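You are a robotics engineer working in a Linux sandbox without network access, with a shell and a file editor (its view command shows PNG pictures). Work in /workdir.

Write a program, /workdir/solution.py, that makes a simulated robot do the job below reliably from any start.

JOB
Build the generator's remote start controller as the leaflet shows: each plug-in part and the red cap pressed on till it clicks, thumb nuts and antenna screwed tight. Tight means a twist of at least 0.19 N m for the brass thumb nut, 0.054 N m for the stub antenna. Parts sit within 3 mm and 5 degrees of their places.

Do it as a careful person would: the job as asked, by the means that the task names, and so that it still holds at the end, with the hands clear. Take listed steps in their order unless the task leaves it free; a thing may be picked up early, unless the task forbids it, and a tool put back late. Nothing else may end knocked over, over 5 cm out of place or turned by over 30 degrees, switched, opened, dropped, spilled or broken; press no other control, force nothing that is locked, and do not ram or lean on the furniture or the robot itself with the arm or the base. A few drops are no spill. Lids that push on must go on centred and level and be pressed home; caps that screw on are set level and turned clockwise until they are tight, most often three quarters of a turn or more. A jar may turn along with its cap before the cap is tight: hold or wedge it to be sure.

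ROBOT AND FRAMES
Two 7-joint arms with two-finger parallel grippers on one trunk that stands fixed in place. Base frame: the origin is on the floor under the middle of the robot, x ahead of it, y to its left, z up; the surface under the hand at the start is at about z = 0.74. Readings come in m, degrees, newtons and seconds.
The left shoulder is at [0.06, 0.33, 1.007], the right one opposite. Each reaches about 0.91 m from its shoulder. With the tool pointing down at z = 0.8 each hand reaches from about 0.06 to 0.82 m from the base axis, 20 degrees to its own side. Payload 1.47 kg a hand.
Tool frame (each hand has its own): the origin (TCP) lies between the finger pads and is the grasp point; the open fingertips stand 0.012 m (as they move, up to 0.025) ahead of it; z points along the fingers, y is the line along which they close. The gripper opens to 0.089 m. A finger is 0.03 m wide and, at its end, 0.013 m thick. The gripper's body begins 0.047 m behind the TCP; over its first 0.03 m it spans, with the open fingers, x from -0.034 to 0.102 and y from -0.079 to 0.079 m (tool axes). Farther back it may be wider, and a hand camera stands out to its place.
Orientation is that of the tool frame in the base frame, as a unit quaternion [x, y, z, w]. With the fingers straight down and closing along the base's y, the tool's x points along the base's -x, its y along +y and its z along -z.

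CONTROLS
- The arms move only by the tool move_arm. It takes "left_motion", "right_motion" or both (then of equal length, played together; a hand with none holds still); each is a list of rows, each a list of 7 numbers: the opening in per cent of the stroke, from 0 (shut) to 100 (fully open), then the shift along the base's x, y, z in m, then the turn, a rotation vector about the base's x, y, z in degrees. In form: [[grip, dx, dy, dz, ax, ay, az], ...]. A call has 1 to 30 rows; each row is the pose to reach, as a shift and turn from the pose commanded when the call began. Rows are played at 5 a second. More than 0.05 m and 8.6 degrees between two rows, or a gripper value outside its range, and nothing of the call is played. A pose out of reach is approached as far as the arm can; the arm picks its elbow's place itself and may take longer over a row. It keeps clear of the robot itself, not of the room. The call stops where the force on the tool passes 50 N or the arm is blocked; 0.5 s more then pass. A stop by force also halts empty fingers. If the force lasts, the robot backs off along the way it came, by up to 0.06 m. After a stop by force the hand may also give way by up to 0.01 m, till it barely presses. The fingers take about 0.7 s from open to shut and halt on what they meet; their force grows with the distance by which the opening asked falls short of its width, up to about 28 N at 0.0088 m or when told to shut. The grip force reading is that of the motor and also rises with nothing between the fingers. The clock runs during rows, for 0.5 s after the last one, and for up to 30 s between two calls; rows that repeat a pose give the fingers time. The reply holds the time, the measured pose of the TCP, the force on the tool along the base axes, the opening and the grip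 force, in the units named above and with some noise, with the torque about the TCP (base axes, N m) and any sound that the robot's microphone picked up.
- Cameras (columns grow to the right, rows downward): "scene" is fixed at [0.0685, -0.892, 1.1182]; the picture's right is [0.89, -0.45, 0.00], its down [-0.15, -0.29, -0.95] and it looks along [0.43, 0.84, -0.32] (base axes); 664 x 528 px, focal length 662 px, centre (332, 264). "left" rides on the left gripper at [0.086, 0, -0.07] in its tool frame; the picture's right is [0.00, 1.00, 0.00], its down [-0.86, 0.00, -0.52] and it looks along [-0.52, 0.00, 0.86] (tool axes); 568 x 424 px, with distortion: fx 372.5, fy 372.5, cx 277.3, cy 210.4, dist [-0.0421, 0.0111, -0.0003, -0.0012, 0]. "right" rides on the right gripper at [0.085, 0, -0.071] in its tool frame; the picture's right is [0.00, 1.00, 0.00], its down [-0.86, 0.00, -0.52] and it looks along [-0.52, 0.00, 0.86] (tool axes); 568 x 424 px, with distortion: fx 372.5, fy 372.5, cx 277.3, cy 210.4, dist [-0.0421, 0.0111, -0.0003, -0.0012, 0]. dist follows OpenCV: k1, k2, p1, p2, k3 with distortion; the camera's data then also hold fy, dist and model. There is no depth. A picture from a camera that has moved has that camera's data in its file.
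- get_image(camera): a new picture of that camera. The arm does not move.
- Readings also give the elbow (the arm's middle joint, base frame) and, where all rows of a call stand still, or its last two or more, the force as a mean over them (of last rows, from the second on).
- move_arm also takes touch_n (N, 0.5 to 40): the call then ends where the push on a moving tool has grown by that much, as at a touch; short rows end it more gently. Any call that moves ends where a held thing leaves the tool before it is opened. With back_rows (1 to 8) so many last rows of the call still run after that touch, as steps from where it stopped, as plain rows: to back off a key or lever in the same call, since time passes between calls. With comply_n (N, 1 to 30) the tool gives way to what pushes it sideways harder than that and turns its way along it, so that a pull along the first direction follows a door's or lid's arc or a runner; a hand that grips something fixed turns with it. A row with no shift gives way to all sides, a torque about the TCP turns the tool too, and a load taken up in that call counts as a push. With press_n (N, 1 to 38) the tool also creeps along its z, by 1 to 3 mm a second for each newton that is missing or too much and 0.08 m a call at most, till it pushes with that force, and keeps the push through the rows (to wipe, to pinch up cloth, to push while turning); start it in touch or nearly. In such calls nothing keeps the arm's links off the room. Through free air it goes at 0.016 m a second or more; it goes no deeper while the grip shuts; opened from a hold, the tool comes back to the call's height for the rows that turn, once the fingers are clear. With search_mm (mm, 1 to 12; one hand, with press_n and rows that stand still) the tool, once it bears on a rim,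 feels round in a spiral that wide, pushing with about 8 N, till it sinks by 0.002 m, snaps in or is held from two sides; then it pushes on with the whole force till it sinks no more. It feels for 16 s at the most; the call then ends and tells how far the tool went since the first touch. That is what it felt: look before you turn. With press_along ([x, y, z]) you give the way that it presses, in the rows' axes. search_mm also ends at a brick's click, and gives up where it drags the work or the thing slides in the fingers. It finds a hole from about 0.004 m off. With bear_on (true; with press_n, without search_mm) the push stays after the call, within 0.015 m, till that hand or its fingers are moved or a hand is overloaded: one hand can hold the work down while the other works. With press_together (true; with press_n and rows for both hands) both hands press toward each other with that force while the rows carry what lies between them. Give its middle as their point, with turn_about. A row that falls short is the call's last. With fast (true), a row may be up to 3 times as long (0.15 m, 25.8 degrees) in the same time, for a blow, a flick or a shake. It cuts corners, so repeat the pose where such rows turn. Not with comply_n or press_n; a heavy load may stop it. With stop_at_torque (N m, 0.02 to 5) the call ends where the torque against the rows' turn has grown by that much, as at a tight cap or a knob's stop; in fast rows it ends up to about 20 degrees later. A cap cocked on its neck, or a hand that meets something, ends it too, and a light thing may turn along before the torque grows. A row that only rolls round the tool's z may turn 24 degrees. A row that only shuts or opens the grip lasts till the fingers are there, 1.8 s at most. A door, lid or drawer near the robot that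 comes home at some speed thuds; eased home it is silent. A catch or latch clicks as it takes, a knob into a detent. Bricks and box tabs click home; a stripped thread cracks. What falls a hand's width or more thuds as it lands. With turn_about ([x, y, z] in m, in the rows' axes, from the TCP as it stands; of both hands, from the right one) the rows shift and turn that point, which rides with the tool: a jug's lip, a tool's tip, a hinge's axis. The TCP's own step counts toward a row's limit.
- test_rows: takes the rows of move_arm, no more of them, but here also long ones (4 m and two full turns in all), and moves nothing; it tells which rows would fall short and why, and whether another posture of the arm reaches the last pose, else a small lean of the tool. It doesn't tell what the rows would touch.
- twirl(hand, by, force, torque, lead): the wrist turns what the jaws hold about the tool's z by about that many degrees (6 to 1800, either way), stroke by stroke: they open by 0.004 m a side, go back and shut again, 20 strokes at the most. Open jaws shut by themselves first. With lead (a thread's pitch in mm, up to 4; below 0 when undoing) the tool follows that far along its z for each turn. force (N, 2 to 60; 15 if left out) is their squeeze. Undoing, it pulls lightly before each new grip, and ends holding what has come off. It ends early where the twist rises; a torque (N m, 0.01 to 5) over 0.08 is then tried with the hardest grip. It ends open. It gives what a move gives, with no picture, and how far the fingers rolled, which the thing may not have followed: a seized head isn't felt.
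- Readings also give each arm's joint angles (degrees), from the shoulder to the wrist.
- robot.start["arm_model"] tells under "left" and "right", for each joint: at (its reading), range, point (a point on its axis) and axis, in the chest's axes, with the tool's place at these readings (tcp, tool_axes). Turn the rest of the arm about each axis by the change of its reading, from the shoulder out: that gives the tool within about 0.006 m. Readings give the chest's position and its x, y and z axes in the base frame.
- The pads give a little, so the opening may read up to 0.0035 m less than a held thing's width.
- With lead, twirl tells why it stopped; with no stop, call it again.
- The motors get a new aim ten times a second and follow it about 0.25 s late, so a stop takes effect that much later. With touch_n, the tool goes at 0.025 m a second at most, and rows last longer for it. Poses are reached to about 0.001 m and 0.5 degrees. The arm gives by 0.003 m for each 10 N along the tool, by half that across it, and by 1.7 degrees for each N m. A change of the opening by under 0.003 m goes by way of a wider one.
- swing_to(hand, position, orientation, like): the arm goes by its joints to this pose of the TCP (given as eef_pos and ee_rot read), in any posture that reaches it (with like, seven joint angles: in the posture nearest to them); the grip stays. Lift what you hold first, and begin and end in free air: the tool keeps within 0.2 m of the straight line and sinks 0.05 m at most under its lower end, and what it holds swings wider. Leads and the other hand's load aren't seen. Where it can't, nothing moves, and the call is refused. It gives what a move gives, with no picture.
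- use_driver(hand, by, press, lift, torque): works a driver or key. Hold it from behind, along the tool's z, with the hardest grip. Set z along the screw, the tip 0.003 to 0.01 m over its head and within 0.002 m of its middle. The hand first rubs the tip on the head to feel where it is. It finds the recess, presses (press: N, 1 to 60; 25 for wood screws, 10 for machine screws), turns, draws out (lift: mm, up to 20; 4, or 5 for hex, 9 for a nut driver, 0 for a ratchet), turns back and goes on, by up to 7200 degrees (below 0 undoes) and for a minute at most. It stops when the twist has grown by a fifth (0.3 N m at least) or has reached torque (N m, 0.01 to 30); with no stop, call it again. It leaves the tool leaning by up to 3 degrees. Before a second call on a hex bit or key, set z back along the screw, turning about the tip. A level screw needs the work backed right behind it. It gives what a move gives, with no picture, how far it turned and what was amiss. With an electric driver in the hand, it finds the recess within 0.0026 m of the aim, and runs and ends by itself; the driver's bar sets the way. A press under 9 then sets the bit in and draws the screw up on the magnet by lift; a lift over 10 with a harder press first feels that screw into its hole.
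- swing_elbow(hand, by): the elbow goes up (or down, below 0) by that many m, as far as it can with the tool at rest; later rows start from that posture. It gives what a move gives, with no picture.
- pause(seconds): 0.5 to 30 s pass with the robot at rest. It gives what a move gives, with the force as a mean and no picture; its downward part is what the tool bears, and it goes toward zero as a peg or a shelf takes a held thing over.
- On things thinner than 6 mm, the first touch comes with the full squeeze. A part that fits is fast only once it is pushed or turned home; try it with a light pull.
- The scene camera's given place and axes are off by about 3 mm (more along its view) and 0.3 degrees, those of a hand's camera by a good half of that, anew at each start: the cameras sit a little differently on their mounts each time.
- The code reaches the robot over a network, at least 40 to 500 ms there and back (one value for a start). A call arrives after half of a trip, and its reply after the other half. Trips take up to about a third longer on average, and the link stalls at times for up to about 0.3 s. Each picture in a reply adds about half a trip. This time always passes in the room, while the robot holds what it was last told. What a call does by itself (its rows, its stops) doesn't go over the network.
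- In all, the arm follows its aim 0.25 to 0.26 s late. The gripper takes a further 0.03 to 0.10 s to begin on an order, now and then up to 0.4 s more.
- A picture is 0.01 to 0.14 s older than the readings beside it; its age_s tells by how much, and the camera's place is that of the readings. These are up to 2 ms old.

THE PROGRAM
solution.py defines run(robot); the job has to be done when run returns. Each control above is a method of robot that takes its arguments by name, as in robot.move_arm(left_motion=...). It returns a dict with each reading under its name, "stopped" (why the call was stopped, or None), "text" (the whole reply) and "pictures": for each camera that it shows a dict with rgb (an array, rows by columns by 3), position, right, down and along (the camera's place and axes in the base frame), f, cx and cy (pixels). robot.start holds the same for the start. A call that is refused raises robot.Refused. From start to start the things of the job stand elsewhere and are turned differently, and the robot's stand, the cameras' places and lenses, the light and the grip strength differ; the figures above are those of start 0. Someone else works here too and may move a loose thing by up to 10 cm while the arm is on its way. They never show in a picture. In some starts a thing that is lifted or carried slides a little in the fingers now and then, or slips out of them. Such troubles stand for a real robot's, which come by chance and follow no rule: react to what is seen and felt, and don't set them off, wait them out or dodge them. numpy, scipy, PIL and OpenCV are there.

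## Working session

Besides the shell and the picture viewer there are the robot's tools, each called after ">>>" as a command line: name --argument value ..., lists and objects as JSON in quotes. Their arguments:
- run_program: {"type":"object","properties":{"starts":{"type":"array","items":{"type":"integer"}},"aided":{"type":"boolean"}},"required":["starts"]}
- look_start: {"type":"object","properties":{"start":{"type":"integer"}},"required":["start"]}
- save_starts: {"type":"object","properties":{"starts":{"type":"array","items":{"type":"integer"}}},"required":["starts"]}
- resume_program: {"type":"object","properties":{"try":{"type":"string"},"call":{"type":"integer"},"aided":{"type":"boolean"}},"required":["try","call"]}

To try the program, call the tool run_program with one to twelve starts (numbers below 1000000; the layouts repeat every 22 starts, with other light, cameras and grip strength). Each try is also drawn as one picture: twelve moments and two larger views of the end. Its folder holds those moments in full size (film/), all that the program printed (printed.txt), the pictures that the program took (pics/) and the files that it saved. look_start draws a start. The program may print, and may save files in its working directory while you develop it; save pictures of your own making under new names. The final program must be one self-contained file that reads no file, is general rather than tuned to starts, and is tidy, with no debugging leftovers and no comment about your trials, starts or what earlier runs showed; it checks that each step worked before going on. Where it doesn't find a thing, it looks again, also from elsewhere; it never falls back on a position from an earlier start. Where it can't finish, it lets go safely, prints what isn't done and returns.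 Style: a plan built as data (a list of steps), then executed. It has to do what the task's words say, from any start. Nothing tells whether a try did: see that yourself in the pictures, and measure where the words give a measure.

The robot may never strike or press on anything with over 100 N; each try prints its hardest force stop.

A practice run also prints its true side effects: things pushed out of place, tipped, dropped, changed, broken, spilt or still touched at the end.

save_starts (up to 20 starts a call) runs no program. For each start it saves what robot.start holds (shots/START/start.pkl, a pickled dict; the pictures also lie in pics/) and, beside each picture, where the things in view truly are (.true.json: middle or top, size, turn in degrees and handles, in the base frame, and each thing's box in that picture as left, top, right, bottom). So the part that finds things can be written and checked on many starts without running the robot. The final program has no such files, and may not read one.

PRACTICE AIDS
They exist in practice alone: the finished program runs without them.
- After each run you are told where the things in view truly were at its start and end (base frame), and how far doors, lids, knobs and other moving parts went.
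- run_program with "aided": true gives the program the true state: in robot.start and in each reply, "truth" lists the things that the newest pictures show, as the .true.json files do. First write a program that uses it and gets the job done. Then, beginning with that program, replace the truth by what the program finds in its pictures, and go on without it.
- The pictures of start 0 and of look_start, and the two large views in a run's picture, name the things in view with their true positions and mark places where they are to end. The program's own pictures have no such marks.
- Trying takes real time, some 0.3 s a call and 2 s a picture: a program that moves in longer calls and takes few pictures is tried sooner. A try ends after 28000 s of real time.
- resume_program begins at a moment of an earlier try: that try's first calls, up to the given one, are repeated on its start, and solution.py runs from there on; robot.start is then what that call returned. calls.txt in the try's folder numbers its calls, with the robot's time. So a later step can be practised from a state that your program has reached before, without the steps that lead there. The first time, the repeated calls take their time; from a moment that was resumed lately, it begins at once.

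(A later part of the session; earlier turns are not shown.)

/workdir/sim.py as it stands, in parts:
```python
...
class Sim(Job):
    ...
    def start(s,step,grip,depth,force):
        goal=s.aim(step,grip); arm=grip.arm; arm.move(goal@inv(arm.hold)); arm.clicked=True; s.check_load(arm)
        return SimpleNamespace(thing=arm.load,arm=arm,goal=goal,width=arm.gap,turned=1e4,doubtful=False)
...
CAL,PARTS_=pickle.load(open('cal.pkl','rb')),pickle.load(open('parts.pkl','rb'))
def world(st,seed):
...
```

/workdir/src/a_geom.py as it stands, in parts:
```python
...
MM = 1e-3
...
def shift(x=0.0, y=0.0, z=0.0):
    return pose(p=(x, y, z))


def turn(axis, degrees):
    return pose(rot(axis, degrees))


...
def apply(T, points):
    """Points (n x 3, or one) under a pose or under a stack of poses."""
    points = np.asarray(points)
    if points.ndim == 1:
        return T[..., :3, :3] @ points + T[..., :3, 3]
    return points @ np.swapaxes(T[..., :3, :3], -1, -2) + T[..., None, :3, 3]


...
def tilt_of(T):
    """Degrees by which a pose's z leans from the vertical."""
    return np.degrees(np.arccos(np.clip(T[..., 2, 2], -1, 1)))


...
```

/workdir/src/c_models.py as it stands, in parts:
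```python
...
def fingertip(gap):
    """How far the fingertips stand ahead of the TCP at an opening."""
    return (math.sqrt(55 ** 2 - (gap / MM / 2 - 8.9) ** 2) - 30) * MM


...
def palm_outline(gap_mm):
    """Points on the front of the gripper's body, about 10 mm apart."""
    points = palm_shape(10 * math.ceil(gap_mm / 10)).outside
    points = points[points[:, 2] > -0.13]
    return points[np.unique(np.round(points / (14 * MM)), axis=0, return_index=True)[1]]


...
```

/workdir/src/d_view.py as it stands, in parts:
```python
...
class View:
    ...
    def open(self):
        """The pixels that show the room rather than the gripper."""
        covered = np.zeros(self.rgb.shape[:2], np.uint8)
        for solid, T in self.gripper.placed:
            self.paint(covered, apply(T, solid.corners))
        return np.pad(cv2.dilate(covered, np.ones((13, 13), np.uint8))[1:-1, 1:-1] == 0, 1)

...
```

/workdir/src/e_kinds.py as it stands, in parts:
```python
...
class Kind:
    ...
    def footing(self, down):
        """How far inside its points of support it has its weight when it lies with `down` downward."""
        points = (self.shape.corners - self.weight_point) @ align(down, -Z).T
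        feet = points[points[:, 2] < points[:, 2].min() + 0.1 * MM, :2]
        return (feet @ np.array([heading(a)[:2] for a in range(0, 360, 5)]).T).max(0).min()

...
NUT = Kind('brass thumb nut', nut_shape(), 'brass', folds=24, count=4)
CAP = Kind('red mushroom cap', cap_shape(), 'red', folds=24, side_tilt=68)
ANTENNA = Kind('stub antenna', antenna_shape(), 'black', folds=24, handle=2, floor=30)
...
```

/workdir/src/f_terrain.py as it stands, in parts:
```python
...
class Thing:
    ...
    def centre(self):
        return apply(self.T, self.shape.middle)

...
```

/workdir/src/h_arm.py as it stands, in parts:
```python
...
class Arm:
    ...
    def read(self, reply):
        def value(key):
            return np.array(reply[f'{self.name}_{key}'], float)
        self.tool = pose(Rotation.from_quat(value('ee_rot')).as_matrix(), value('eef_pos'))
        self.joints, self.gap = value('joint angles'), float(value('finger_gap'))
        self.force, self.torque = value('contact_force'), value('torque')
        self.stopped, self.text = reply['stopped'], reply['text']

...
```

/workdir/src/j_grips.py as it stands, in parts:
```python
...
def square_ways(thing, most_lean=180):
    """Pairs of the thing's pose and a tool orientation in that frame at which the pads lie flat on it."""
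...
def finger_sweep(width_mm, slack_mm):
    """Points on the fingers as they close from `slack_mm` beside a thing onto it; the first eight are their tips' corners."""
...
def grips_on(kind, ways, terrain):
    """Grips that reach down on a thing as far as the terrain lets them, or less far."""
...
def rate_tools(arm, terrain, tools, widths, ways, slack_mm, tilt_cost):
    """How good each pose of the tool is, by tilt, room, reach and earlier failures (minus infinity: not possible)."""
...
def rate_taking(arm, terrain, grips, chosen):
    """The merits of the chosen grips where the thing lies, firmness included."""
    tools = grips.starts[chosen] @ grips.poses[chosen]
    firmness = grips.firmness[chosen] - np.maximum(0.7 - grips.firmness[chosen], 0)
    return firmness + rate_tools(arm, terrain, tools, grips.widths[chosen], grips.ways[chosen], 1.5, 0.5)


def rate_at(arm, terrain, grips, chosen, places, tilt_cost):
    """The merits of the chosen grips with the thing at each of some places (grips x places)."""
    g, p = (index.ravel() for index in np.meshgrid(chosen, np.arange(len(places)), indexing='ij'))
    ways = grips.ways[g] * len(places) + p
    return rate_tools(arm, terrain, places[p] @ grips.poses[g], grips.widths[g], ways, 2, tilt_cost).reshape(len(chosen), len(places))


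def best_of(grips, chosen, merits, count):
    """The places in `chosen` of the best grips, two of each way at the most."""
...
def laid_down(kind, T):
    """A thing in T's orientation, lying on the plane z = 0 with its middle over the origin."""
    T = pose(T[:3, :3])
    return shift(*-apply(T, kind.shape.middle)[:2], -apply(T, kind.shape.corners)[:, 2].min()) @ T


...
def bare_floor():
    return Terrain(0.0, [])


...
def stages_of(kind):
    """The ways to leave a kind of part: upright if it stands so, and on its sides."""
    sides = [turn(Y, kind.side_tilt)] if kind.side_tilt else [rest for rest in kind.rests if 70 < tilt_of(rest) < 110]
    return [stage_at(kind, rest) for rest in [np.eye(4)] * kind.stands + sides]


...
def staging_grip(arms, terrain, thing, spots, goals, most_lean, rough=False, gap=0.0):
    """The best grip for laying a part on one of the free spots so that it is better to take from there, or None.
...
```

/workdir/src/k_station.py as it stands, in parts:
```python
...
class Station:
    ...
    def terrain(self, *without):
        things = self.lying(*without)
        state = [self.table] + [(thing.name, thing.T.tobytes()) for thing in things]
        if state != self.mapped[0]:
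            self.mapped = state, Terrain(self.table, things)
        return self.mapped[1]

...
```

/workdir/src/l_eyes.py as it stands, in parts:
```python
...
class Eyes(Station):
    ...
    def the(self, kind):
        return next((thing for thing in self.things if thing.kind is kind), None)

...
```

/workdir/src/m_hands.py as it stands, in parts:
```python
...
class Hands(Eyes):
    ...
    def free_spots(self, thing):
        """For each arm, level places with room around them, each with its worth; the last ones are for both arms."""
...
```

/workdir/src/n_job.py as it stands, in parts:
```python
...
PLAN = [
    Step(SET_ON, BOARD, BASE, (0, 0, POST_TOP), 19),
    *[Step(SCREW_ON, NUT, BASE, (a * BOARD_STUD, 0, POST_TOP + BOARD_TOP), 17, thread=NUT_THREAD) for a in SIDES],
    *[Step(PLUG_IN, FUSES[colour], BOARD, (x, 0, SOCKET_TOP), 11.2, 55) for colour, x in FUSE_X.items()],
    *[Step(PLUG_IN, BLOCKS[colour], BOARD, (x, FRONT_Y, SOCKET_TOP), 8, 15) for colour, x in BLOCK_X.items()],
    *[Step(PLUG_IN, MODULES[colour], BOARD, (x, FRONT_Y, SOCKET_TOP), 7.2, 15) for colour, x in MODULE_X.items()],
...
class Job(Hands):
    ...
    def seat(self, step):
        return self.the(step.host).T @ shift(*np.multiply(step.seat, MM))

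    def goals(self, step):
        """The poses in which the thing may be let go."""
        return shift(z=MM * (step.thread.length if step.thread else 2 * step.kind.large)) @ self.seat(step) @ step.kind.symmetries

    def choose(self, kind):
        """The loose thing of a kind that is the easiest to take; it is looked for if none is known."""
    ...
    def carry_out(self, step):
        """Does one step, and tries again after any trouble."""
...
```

```bash
cd /workdir; cat /tmp/s1.txt | tail -5 | cut -c1-400; grep -n -A12 "def cap_shape" src/c_models.py; grep -n -A25 "def fingertip" src/c_models.py | head -70; cat > t33.py <<'EOF'
import sys; sys.argv=sys.argv[:1]+[]
exec(open('sim.py').read().split('for a in sys.argv[1:]:')[0])
print([ (round(float(tilt_of(r))),round(CAP.footing(-r[2,:3])*1e3,1)) for r in CAP.rests], CAP.weight_point*1e3)
for st in range(22):
    print(st,[round(float(tilt_of(T))) for n,T in PARTS_[st] if 'cap' in n],end='; ')
EOF
python3 t33.py
```

```text
  4: SLIDE r0 w29 F0.6 s2 by -6,-0,50 fus87:l37/50 w29 f0.8 s6 
  10: mod178:l0/0 w36 f1.2 s2 ->(0.52,0.34) mod180:l60/41 w36 f0.4 s6 ->(0.52,0.34) mod79:l34/45 w36 f1.6 s6 ->(0.46,0.34) mod0:l0/0 w26 f1.6 s6 
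17 base [0.35 0.  ] takes 35 cpu 312
  3: SLIDE r30 w42 F-0.6 s3 by -18,12,0 fus87:l52/35 w29 f0.8 s6 
  18: cap180:r0/0 w38 f1.7 s6 ->(0.58,-0.32) cap180:r0/0 w38 f1.7 s6 ->(0.58,-0.32) cap180:r0/0 w37 f1.7 s6 ->(0.58,-0.38) cap180:r0/0 w38 f1.7 s6 ->(0.58,-0.38) cap180:r0/0 w38 f1.7 s6 ->(0.58,-0.26) cap180:r0/0 w38 f1.7 s6 ->(0.58,-0.26) cap180:r0/0 w37 f1.7 s6 ->(0.58,-0.44) cap180:r0/0 w38 f1.7 s6 ->(0.58,-0.44) cap180:r0/0 w38 f1.7 s6 ->(0.54,-0.52) cap180:r0/0 w38 f1.7 s6 ->(0.54,-0.52) cap1
109:def cap_shape():
110-    return Shape([disc('red', 20, 0, 12), disc('red', 37.6, 12, 19.6), disc('red', 37.6, 19.6, 24.2, top=18), spot('hole', 8, -0.05)], 4.5)
111-
112-
113-def antenna_shape():
114-    return Shape([disc('black', 14, 0, 22), disc('black', 14, 22, 27.5, top=9.7), disc('black', 9.7, 27.5, 85, top=8.2)], 4)
115-
116-
117-def fingertip(gap):
118-    """How far the fingertips stand ahead of the TCP at an opening."""
119-    return (math.sqrt(55 ** 2 - (gap / MM / 2 - 8.9) ** 2) - 30) * MM
120-
121-
117:def fingertip(gap):
118-    """How far the fingertips stand ahead of the TCP at an opening."""
119-    return (math.sqrt(55 ** 2 - (gap / MM / 2 - 8.9) ** 2) - 30) * MM
120-
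121-
122-@functools.cache
123-def fingers_shape(gap_mm):
124-    tip, solids = fingertip(gap_mm * MM) / MM, []
125-    for b in SIDES:
126-        y = gap_mm / 2
127-        solids += [box('black', 31, 7, tip - 38, tip, 0, b * (y + 3.5)), box('black', 15, 6, tip - 38, tip - 3, 0, b * (y + 10))]
128-    return Shape(solids, 4)
129-
130-
131-def knuckles(gap_mm):
132-    tip, y = fingertip(gap_mm * MM) / MM, gap_mm / 2
133-    return [box('black', 30, 32, tip - 70, tip - 33, 0, b * (y + 16), top=(30, 15, 0, b * (y + 7.5))) for b in SIDES]
134-
135-
136-@functools.cache
137-def palm_shape(gap_mm):
138-    """The gripper behind its fingers, with the camera and the wrist."""
139-    solids = [box('grey', 76, 96, -155, -45, top=(65, 104, -1.5, 0)), disc('grey', 78, -270, -155), box('black', 16, 176, -86, -40),
140-              box('black', 26, 38, -120, -80, -44), box('black', 38, 28, -97, -64, 93), box('black', 40, 12, -120, -88, 55)]
141-    return Shape(solids + knuckles(gap_mm), 11)
142-
[(0, np.float64(10.0)), (54, np.float64(0.0)), (90, np.float64(0.0)), (180, np.float64(9.0))] [-0.    -0.    14.529]
0 [0]; 1 [0]; 2 [0]; 3 [0]; 4 [0]; 5 [0]; 6 [0]; 7 [54]; 8 [0]; 9 [0]; 10 [0]; 11 [0]; 12 [0]; 13 [0]; 14 [0]; 15 [0]; 16 [0]; 17 [180]; 18 [0]; 19 [0]; 20 [0]; 21 [0]; 
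```

```bash
cd /workdir; cat > t33.py <<'EOF'
import sys; sys.argv=sys.argv[:1]+[]
exec(open('sim.py').read().split('for a in sys.argv[1:]:')[0])
S=world(17,0); S.count=0; S.notes=S.left.notes=S.right.notes=[]
for k,step in enumerate(PLAN[:18]):
    t=S.choose(step.kind); t.T=S.seat(step); t.fitted=True
cap=S.the(CAP); step=PLAN[18]; print(cap.centre)
def show(g):
    if not g: print(None); return
    print(g.arm.name,round(180-tilt_of(g.start@g.pose)),round(180-tilt_of(g.goal@g.pose)),'w',g.width,'f',round(g.firmness,2),'s',g.slack,'merit',round(g.merit,2),'tilt',round(tilt_of(g.goal)),g.goal[:3,3].round(3))
for where in (None,(0.58,-0.32),(0.45,-0.3),(0.45,0.3)):
  if where: cap.T=shift(where[0]-cap.centre[0],where[1]-cap.centre[1],0)@cap.T
  for kw in ({},{'gap':4*MM},{'gap':9*MM},{'rough':True}):
    show(staging_grip(S.arms,S.terrain(cap),cap,S.free_spots(cap),S.goals(step),step.lean,**kw))
g=grips_on(CAP,square_ways(cap),S.terrain(cap))
L=(180-tilt_of(g.starts@g.poses)).round()
for l in np.unique(L):
    for w in np.unique(g.widths[L==l]):
        m=(L==l)&(g.widths==w); print(l,w,m.sum(),g.firmness[m].max().round(2),[rate_taking(a,S.terrain(cap),g,np.flatnonzero(m)).max().round(2) for a in S.arms])
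EOF
python3 t33.py
```

```text
[0.497 0.154 0.752]
None
None
None
right 0 0 w 0.038 f 1.7 s 0.006 merit 1.59 tilt 180 [ 0.58  -0.32   0.764]
None
None
None
right 0 0 w 0.038 f 1.7 s 0.006 merit 1.59 tilt 180 [ 0.58  -0.32   0.764]
None
None
None
None
None
None
None
NoneTraceback (most recent call last):
  File "/workdir/t33.py", line 15, in <module>
    L=(180-tilt_of(g.starts@g.poses)).round()
                   ^^^^^^^^
AttributeError: 'NoneType' object has no attribute 'starts'
```

```bash
cd /workdir; sed -i 's/for where in (None,(0.58,-0.32),(0.45,-0.3),(0.45,0.3)):/for where in ((0.58,-0.32),):/' t33.py; cat >> t33.py <<'EOF'
for st in stages_of(CAP):
    print('stage',tilt_of(st.T),st.grips is not None)
    us=np.arange(len(g.firmness)); 
    for twin in CAP.symmetries[::12]:
        r=rate_at(None,bare_floor(),g,us,(st.T@twin)[None],0.5)[:,0]; print(np.isfinite(r).sum(), np.unique(L[np.isfinite(r)]), np.unique((180-tilt_of(st.T@twin@g.poses)).round()))
EOF
python3 t33.py
```

```text
[0.497 0.154 0.752]
None
None
None
right 0 0 w 0.038 f 1.7 s 0.006 merit 1.59 tilt 180 [ 0.58  -0.32   0.764]
0.0 38 720 1.69 [np.float64(-inf), np.float64(2.69)]
10.0 38 1128 1.68 [np.float64(-inf), np.float64(2.54)]
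20.0 38 912 1.63 [np.float64(-inf), np.float64(2.33)]
30.0 38 720 1.49 [np.float64(-inf), np.float64(2.13)]
40.0 38 624 1.4 [np.float64(-inf), np.float64(1.92)]
50.0 38 600 1.36 [np.float64(-inf), np.float64(1.88)]
60.0 38 624 1.39 [np.float64(-inf), np.float64(1.93)]
stage 0.0 True
0 [] [120. 130. 140. 150. 160. 170. 180.]
0 [] [120. 130. 140. 150. 160. 170. 180.]
stage 68.00000000000001 True
72 [50. 60.] [ 52.  62.  72.  82.  92. 102. 112. 122. 132. 142. 152. 162. 172.]
84 [50. 60.] [ 52.  62.  72.  82.  92. 102. 112. 122. 132. 142. 152. 162. 172.]
```

```bash
cd /workdir; cat >> t33.py <<'EOF'
arm=S.right; terrain=S.terrain(cap); spots=S.free_spots(cap); st=stages_of(CAP)[1]
taking=rate_taking(arm,terrain,g,slice(None)); usable=np.flatnonzero(np.isfinite(taking))
yaws = np.array([turn(Z, yaw) for yaw in range(0, 360, 20)])
print('usable',len(usable), np.unique(L[usable],return_counts=True))
for twin in CAP.symmetries[::12]:
    laid=st.T@twin
    r=rate_at(None, bare_floor(), g, usable, laid[None], 0.5)[:, 0]
    first = usable[best_of(g, usable, taking[usable] + r, 10)]
    print(np.isfinite(r).sum(),first)
    print([ (k,int(g.ways[k]),round(float(taking[k]),1)) for k in np.flatnonzero(np.isfinite(rate_at(None,bare_floor(),g,us,laid[None],0.5)[:,0]))[::6]])
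k=np.flatnonzero(np.isfinite(rate_at(None,bare_floor(),g,us,laid[None],0.5)[:,0]))
tools=g.starts[k]@g.poses[k]
print(np.round(tools[::6,:3,2],2), rate_tools(None,terrain,tools,g.widths[k],g.ways[k],1.5,0.5)[::6])
EOF
python3 t33.py | tail -22
```

```text
stage 68.00000000000001 True
72 [50. 60.] [ 52.  62.  72.  82.  92. 102. 112. 122. 132. 142. 152. 162. 172.]
84 [50. 60.] [ 52.  62.  72.  82.  92. 102. 112. 122. 132. 142. 152. 162. 172.]
usable 4170 (array([ 0., 10., 20., 30., 40., 50., 60.]), array([ 660, 1057,  855,  686,  500,  237,  175]))
0 []
[(np.int64(131), 30, -inf), (np.int64(575), 102, -inf), (np.int64(1019), 174, -inf), (np.int64(1463), 246, -inf), (np.int64(1907), 318, -inf), (np.int64(2351), 390, -inf), (np.int64(2795), 462, -inf), (np.int64(3239), 534, -inf), (np.int64(3683), 606, -inf), (np.int64(4127), 678, -inf), (np.int64(4571), 750, -inf), (np.int64(5015), 822, -inf)]
0 []
[(np.int64(353), 66, -inf), (np.int64(373), 67, -inf), (np.int64(816), 139, -inf), (np.int64(1259), 211, -inf), (np.int64(1692), 282, -inf), (np.int64(2135), 354, -inf), (np.int64(2578), 426, -inf), (np.int64(3017), 498, -inf), (np.int64(3037), 499, -inf), (np.int64(3480), 571, -inf), (np.int64(3923), 643, -inf), (np.int64(4356), 714, -inf), (np.int64(4799), 786, -inf), (np.int64(5242), 858, -inf)]
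[[-0.87 -0.   -0.5 ]
 [-0.77 -0.   -0.64]
 [-0.74  0.19 -0.64]
 [-0.67  0.38 -0.64]
 [-0.62  0.61 -0.5 ]
 [-0.44  0.75 -0.5 ]
 [-0.23  0.84 -0.5 ]
 [-0.    0.87 -0.5 ]
 [-0.    0.77 -0.64]
 [ 0.19  0.74 -0.64]
 [ 0.38  0.67 -0.64]
 [ 0.61  0.62 -0.5 ]
 [ 0.75  0.44 -0.5 ]
 [ 0.84  0.23 -0.5 ]] [-inf -inf -inf -inf -inf -inf -inf -inf -inf -inf -inf -inf -inf -inf]
```

```bash
cd /workdir; python3 - <<'EOF'
s=open('t33.py').read()
s=s[:s.index("print('usable'")]
s+='''
for tilt in (68,75,80,85):
 for gap in (0,4,9,14):
  n=0
  for twin in CAP.symmetries[::12]:
    laid=shift(z=gap*MM)@laid_down(CAP,turn(Y,tilt))@twin
    r=rate_at(None, bare_floor(), g, usable, laid[None], 0.5)[:, 0]; k=usable[np.isfinite(r)]
    if len(k): print(tilt,gap,len(k),np.unique(L[k]),g.firmness[k].max().round(2),taking[k].max().round(2))
k=usable[(L[usable]>=50)&(g.ways[usable]<72)]
for i in k:
    tool=g.starts[i]@g.poses[i]
    print(L[i],g.ways[i],(apply(g.poses[i],fingertip(0.038)*Z)*1e3).round(1),g.firmness[i].round(2),(apply(tool,finger_sweep(38,1.5))[:,2].min()*1e3-740).round(1),(apply(tool,palm_outline(38))[:,2].min()*1e3-740).round(1), end=' | ')
    for twin in CAP.symmetries[::12]:
        tool=laid_down(CAP,turn(Y,68))@twin@g.poses[i]
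        if tilt_of(tool)>110: print(round(180-tilt_of(tool)),(apply(tool,finger_sweep(38,2))[:,2].min()*1e3).round(1),(apply(tool,palm_outline(38))[:,2].min()*1e3).round(1),end='')
    print()
'''
open('t33.py','w').write(s)
EOF
python3 t33.py | tail -n +16 | head -70
```

```text
stage 68.00000000000001 True
72 [50. 60.] [ 52.  62.  72.  82.  92. 102. 112. 122. 132. 142. 152. 162. 172.]
84 [50. 60.] [ 52.  62.  72.  82.  92. 102. 112. 122. 132. 142. 152. 162. 172.]
75 4 18 [60.] 0.39 0.4
75 4 18 [60.] 0.42 0.49
75 9 54 [60.] 1.25 1.64
75 9 50 [60.] 1.25 1.68
75 14 93 [60.] 1.39 1.88
75 14 82 [60.] 1.38 1.93
80 0 99 [40. 60.] 1.3 1.77
80 0 113 [40. 60.] 1.34 1.81
80 4 169 [40. 60.] 1.39 1.88
80 4 174 [40. 60.] 1.4 1.93
80 9 185 [40. 60.] 1.39 1.88
80 9 204 [40. 60.] 1.4 1.93
80 14 205 [40. 50. 60.] 1.39 1.88
80 14 231 [40. 50. 60.] 1.4 1.93
85 0 165 [40. 50. 60.] 1.39 1.88
85 0 165 [40. 50. 60.] 1.38 1.93
85 4 205 [40. 50. 60.] 1.39 1.88
85 4 231 [40. 50. 60.] 1.4 1.93
85 9 295 [40. 50. 60.] 1.39 1.88
85 9 303 [40. 50. 60.] 1.4 1.93
85 14 305 [40. 50. 60.] 1.39 1.88
85 14 321 [40. 50. 60.] 1.4 1.93
50.0 41 [-0.1  0.  11.4] 0.46 0.8 22.1 | 62 4.0 -40.3
50.0 41 [-0.1  0.   9.9] 0.22 2.3 23.6 | 62 3.5 -40.8
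50.0 41 [ 4.4  0.  11.4] 1.15 0.8 22.1 | 62 -0.1 -44.4
50.0 41 [4.4 0.  9.9] 0.98 2.3 23.6 | 62 -0.7 -45.0
50.0 41 [4.4 0.  8.4] 0.76 3.8 25.1 | 62 -1.2 -45.6
50.0 41 [4.4 0.  6.4] 0.4 5.8 27.1 | 62 -2.0 -46.3
50.0 41 [4.4 0.  4.4] 0.08 7.8 29.1 | 62 -2.7 -47.0
50.0 41 [ 8.9  0.  11.4] 1.34 0.8 22.1 | 62 -4.3 -48.6
50.0 41 [8.9 0.  9.9] 1.13 2.3 23.6 | 62 -4.9 -49.2
50.0 41 [8.9 0.  8.4] 0.8 3.8 25.1 | 62 -5.4 -49.7
50.0 41 [8.9 0.  6.4] 0.38 5.8 27.1 | 62 -6.2 -50.5
50.0 41 [8.9 0.  4.4] -0.01 7.8 29.1 | 62 -6.9 -51.2
60.0 42 [4.4 0.  4.9] 0.54 5.8 21.4 | 52 -1.1 -23.4
60.0 42 [4.4 0.  2.9] 0.11 7.8 23.4 | 52 -1.9 -24.1
60.0 42 [8.9 0.  4.9] 0.61 5.8 21.4 | 52 -5.3 -27.5
60.0 42 [8.9 0.  2.9] 0.13 7.8 23.4 | 52 -6.1 -28.3
```

```bash
cd /workdir; sed -i "s/side_tilt=68/side_tilt=77/" src/e_kinds.py; python3 - <<'EOF'
s=open('t33.py').read()
s=s[:s.index("g=grips_on(CAP")]
s=s.replace("((0.58,-0.32),)","(None,(0.58,-0.32))")
s+='''
S.carry_out(step); print(S.notes)
'''
open('t33.py','w').write(s)
EOF
python3 t33.py | cut -c1-400; tail -5 /tmp/s1.txt | cut -c1-200; ps aux | grep sim.py | head
```

```text
[0.497 0.154 0.752]
left 60 43 w 0.038 f 1.25 s 0.006 merit 2.25 tilt 77 [0.382 0.508 0.756]
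right 60 43 w 0.038 f 1.01 s 0.006 merit 3.11 tilt 77 [ 0.574 -0.33   0.76 ]
right 60 43 w 0.038 f 1.26 s 0.006 merit 3.41 tilt 77 [ 0.574 -0.33   0.765]
right 0 0 w 0.038 f 1.7 s 0.006 merit 1.59 tilt 180 [ 0.58  -0.32   0.764]
right 60 43 w 0.038 f 1.25 s 0.006 merit 2.66 tilt 77 [ 0.574 -0.33   0.756]
right 60 43 w 0.038 f 1.01 s 0.006 merit 3.11 tilt 77 [ 0.574 -0.33   0.76 ]
right 60 43 w 0.038 f 1.26 s 0.006 merit 3.41 tilt 77 [ 0.574 -0.33   0.765]
right 0 0 w 0.038 f 1.7 s 0.006 merit 1.59 tilt 180 [ 0.58  -0.32   0.764]
['cap180:r60/43 w38 f1.3 s6', '->(0.58,-0.32)', 'cap90:r30/60 w38 f1.7 s6', '->(0.58,-0.32)', 'cap0:r0/0 w38 f1.7 s6']
  4: SLIDE r0 w29 F0.6 s2 by -6,-0,50 fus87:l37/50 w29 f0.8 s6 
  10: mod178:l0/0 w36 f1.2 s2 ->(0.52,0.34) mod180:l60/41 w36 f0.4 s6 ->(0.52,0.34) mod79:l34/45 w36 f1.6 s6 ->(0.46,0.34) mod0:l0/0 w26 f1.6 s6 
17 base [0.35 0.  ] takes 35 cpu 312
  3: SLIDE r30 w42 F-0.6 s3 by -18,12,0 fus87:l52/35 w29 f0.8 s6 
  18: cap180:r0/0 w38 f1.7 s6 ->(0.58,-0.32) cap180:r0/0 w38 f1.7 s6 ->(0.58,-0.32) cap180:r0/0 w37 f1.7 s6 ->(0.58,-0.38) cap180:r0/0 w38 f1.7 s6 ->(0.58,-0.38) cap180:r0/0 w38 f1.7 s6 ->(0.58,-0.26)
agent     8394  0.0  0.0   4320  2648 ?        S    23:11   0:00 grep sim.py
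```

```bash
cd /workdir; tail -12 mem.txt | cut -c1-200; cat src/d_view.py | head -215
```

```text
23:00 272
23:01 272
23:02 272
23:03 272
23:04 359
23:05 519
23:06 360
23:07 345
23:08 268
23:09 522
23:10 506
23:11 359

# ---------------------------------------------------------------- pictures

class Camera:
    """A hand camera: the correction to its stated place, and its colour cast."""

    def __init__(self):
        self.fix = np.eye(4)
        self.balance = np.ones(3)
        self.materials = self.room = self.rays = None


class View:
    """A picture, with the gripper that stands in it."""

    def __init__(self, picture, camera, gripper=None):
        self.rgb, self.camera = np.ascontiguousarray(picture['rgb']), camera
        axes = np.array([picture['right'], picture['down'], picture['along']], float).T
        self.stated = pose(Rotation.from_matrix(axes).as_matrix(), picture['position'])
        self.f = np.array([picture['f'], picture.get('fy', picture['f'])], np.float32)
        self.centre = np.array([picture['cx'], picture['cy']], np.float32)
        self.dist = [float(d) for d in picture.get('dist', [0] * 5)]
        self.size = np.array(self.rgb.shape[1::-1])
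        self.gripper = gripper or Hull([])

    @property
    def place(self):
        return self.stated @ self.camera.fix

    @property
    def eye(self):
        return self.place[:3, 3]

    def bins(self):
        return colour_bins(cv2.GaussianBlur(self.rgb.astype(np.float32), (3, 3), 0.6))

    def open(self):
        """The pixels that show the room rather than the gripper."""
        covered = np.zeros(self.rgb.shape[:2], np.uint8)
        for solid, T in self.gripper.placed:
            self.paint(covered, apply(T, solid.corners))
        return np.pad(cv2.dilate(covered, np.ones((13, 13), np.uint8))[1:-1, 1:-1] == 0, 1)

    def paint(self, mask, corners):
        """Fills the outline of a convex solid in a mask."""
        local = apply(inv(self.place), corners)
        if local[:, 2].min() > 0.01:
            cv2.fillConvexPoly(mask, cv2.convexHull(np.round(self.pixels(local)).astype(np.int32)), 1)

    def depths(self, placed):
        """How far along the camera's axis each pixel meets one of the placed solids."""
        if self.camera.rays is None:
            grid = (np.stack(np.meshgrid(*map(np.arange, self.size)), -1) - self.centre) / self.f
            flat = cv2.undistortPoints(grid.reshape(-1, 1, 2), np.eye(3), np.array(self.dist)).reshape(grid.shape)
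            self.camera.rays = np.dstack([flat, np.ones(grid.shape[:2])]).astype(np.float32)
        depths, to_camera = np.full(self.rgb.shape[:2], 9, np.float32), inv(self.place)
        for solid, T in placed:
            T = to_camera @ T
            uv = self.pixels(apply(T, solid.corners))
            (u0, v0), (u1, v1) = np.clip([uv.min(0), uv.max(0) + 2], 0, self.size).astype(int)
            normals = solid.normals @ T[:3, :3].T
            slopes = np.einsum('nk,vuk->nvu', normals.astype(np.float32), self.camera.rays[v0:v1, u0:u1]) + np.float32(1e-9)
            meets = np.float32(solid.offsets + normals @ T[:3, 3])[:, None, None] / slopes
            enters, leaves = np.where(slopes < 0, meets, 0).max(0), np.where(slopes > 0, meets, 9).min(0)
            np.minimum(depths[v0:v1, u0:u1], np.where(enters < leaves, enters, 9), out=depths[v0:v1, u0:u1])
        return depths

    def edge_field(self):
        """The picture's edges, thinned: their strength in the direction of twice their angle."""
        image = cv2.GaussianBlur(self.rgb.astype(np.float32), None, 0.7)
        x, y = (cv2.Sobel(image, -1, *order, scale=1 / 8) for order in ((1, 0), (0, 1)))
        field = np.dstack([np.sum(x * x - y * y, 2), np.sum(2 * x * y, 2)])
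        power, angle = np.linalg.norm(field, axis=2), np.arctan2(field[..., 1], field[..., 0]) / 2
        uv, across = np.stack(np.meshgrid(*map(np.arange, self.size)), -1), np.dstack([np.cos(angle), np.sin(angle)])
        ridge = (power >= sample(power, uv + across)) & (power > sample(power, uv - across))
        return field * (ridge / (power + np.float32(6 ** 2)))[..., None]

    def pixels(self, local):
        """Pixels of points given in the camera's frame."""
        z = np.maximum(local[..., 2], 1e-3)
        x, y = local[..., 0] / z, local[..., 1] / z
        k1, k2, p1, p2, k3 = self.dist
        r = np.minimum(x * x + y * y, 1.5)
        radial = 1 + r * (k1 + r * (k2 + r * k3)) + 2 * (p1 * y + p2 * x)
        return np.stack([x * radial + p2 * r, y * radial + p1 * r], -1) * self.f + self.centre

    def project(self, points):
        return self.pixels(apply(inv(self.place), points))

    def inside(self, uv, border=3):
        return np.all((uv >= border) & (uv < self.size - border), -1)

    def shows(self, points, others=None, border=3):
        """Whether each point is in the picture and hidden by neither the gripper nor the other things."""
        local = apply(inv(self.place), points)
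        keep = self.inside(self.pixels(local), border) & (local[:, 2] > 0.03)
        keep[keep] = ~self.gripper.hides(points[keep], self.eye)
        if others:
            keep[keep] = ~others.hides(points[keep], self.eye, margin=-0.4 * MM)
        return keep


def sample(image, uv, border=0):
    """An image's values at pixels (rows x columns x 2)."""
    return cv2.remap(image, uv.astype(np.float32), None, cv2.INTER_LINEAR, borderValue=border)


def edge_matches(shape, T, view, reach, others=None):
    """Pairs the shape's visible edge points with the picture's edges within `reach` pixels."""
    place = view.place
    seen = shape.edges_seen(apply(inv(T), view.eye))
    seen = seen[view.shows(apply(T, shape.edges.points[seen]), others, reach + 3)]
    if len(seen) < 3:
        return None
    to_camera = inv(place) @ T
    local = apply(to_camera, shape.edges.points[seen])
    uv = view.pixels(local)
    along = view.pixels(local + shape.edges.spans[seen] @ to_camera[:3, :3].T) - uv
    length = np.linalg.norm(along, axis=1)
    along = unit(along)
    across = along[:, ::-1] * (1, -1)
    lighter = view.pixels(local + MM * shape.edges.lighter_side[seen] @ to_camera[:3, :3].T) - uv
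    lighter = np.sign(np.sum(lighter * across, 1))[:, None]
    steps = np.arange(-2 * reach - 2, 2 * reach + 3) / 2
    lines = uv[:, None] + steps[:, None] * across[:, None]
    side = (along * np.minimum(length / 3, 1.5)[:, None])[:, None]
    colours = sum(sample(view.rgb, lines + k * side).astype(np.float32) for k in (-1, 0, 1)) / 3
    change = colours[:, 2:] - colours[:, :-2]
    slope = np.where(lighter == 0, np.linalg.norm(change, axis=2), np.maximum(lighter * change.sum(2), 0) / 1.7)
    slope = cv2.GaussianBlur(slope, (3, 1), 0.7)
    left, mid, right = slope[:, :-2], slope[:, 1:-1], slope[:, 2:]
    merit = mid ** np.where(lighter == 0, 0.5, 1) * np.exp(-0.5 * (steps[2:-2] / (0.7 * reach)) ** 2)
    merit *= (mid >= left) & (mid > right)
    best = np.arange(len(uv)), merit.argmax(1)
    curve = np.minimum(left[best] - 2 * mid[best] + right[best], -1e-6)
    miss = steps[2:-2][best[1]] + 0.25 * np.clip((left[best] - right[best]) / curve, -1, 1)
    strength = np.where(merit[best] > 0, mid[best] ** 2 / (mid[best] ** 2 + 10.0 ** 2), 0)
    pull = np.c_[across, -np.sum(across * local[:, :2], 1) / local[:, 2]] * (view.f[0] / local[:, 2:])
    weight = strength * np.minimum(length, 4) / (1 + (miss / (0.3 * reach)) ** 2) ** 2
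    return SimpleNamespace(points=apply(place, local), local=local, pull=pull, miss=miss, strength=strength,
                           length=length, weight=weight, dark=lighter[:, 0] != 0)


def pose_columns(match, view, origin):
    """How a shift and a turn about `origin` move the matched points across their edges."""
    pull = match.pull @ view.place[:3, :3].T
    return np.hstack([pull, np.cross(match.points - origin, pull)])


FREE = np.array([10 * MM] * 3 + [0.5] * 3)
NEAR = np.array([1 * MM] * 3 + [0.05] * 3)
LEVEL = np.array([10 * MM, 10 * MM, 1e-6, 1e-6, 1e-6, 0.5])
RESTING = np.array([2 * MM, 2 * MM, 0.2 * MM, 1e-3, 1e-3, 0.1])


def fit_edges(shape, T, views, reaches=(4, 3, 2, 2), others=None, sigma=FREE, anchor=None, axes=np.eye(3)):
    """The pose at which the shape's edges lie on those of the pictures.

    `sigma` (three shifts and three turns, along `axes`) holds it near `anchor`, or else near its first pose."""
    centre = shift(*shape.middle)
    anchor = (T if anchor is None else anchor) @ centre
    frame = np.kron(np.eye(2), axes)
    stiffness = frame @ np.diag(1 / np.asarray(sigma) ** 2) @ frame.T
    for reach in reaches:
        H, g = stiffness, stiffness @ step_between(T @ centre, anchor)
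        for view in views:
            match = edge_matches(shape, T, view, reach, others)
            if match:
                J = pose_columns(match, view, apply(T, shape.middle))
                H, g = H + J.T @ (J * match.weight[:, None]), g + J.T @ (match.weight * match.miss)
        T = nudge(T @ centre, np.linalg.solve(H, g)) @ inv(centre)
    return T


def edge_support(shape, T, views, others=None):
    """The length of the shape's edges, in mm, that the pictures confirm, and that they should show."""
    found = total = 0.0
    for view in views:
        match = edge_matches(shape, T, view, 2, others)
        if match:
            lengths = match.length * match.local[:, 2] / view.f[0] / MM
            found += np.sum(lengths * match.strength * np.exp(-0.5 * (match.miss / 0.8) ** 2))
            total += lengths.sum()
    return found, total


def calibrate(shape, T, views, reaches=(10, 9, 8, 7, 6, 5, 4, 3, 3, 2, 2, 2)):
    """Fits the cameras' corrections together with the pose of a level thing, which it returns."""
    cameras = list(dict.fromkeys(view.camera for view in views))
    first = T
    for reach in reaches:
        stiffness = 1 / np.r_[0.02, 0.02, 1e-6, 1e-6, 1e-6, 0.2, ([0.0015] * 3 + [0.002] * 3) * len(cameras)] ** 2
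        H = np.diag(stiffness)
        g = stiffness * np.concatenate([step_between(T, first)] + [step_between(c.fix, np.eye(4)) for c in cameras])
        for view in views:
            match = edge_matches(shape, T, view, reach)
            if match:
                slots = np.r_[0:6, 6 * cameras.index(view.camera) + np.arange(6, 12)]
                J = np.hstack([pose_columns(match, view, T[:3, 3]), -match.pull, -np.cross(match.local, match.pull)])
                weight = match.weight * np.where(match.dark, 1, 0.05 if reach > 3 else 0.5)
                H[np.ix_(slots, slots)] += J.T @ (J * weight[:, None])
                g[slots] += J.T @ (weight * match.miss)
        steps = np.linalg.solve(H, g).reshape(-1, 6)
        T = nudge(T, steps[0])
        for camera, step in zip(cameras, steps[1:]):
            camera.fix = camera.fix @ nudge(np.eye(4), step)
    return T
```

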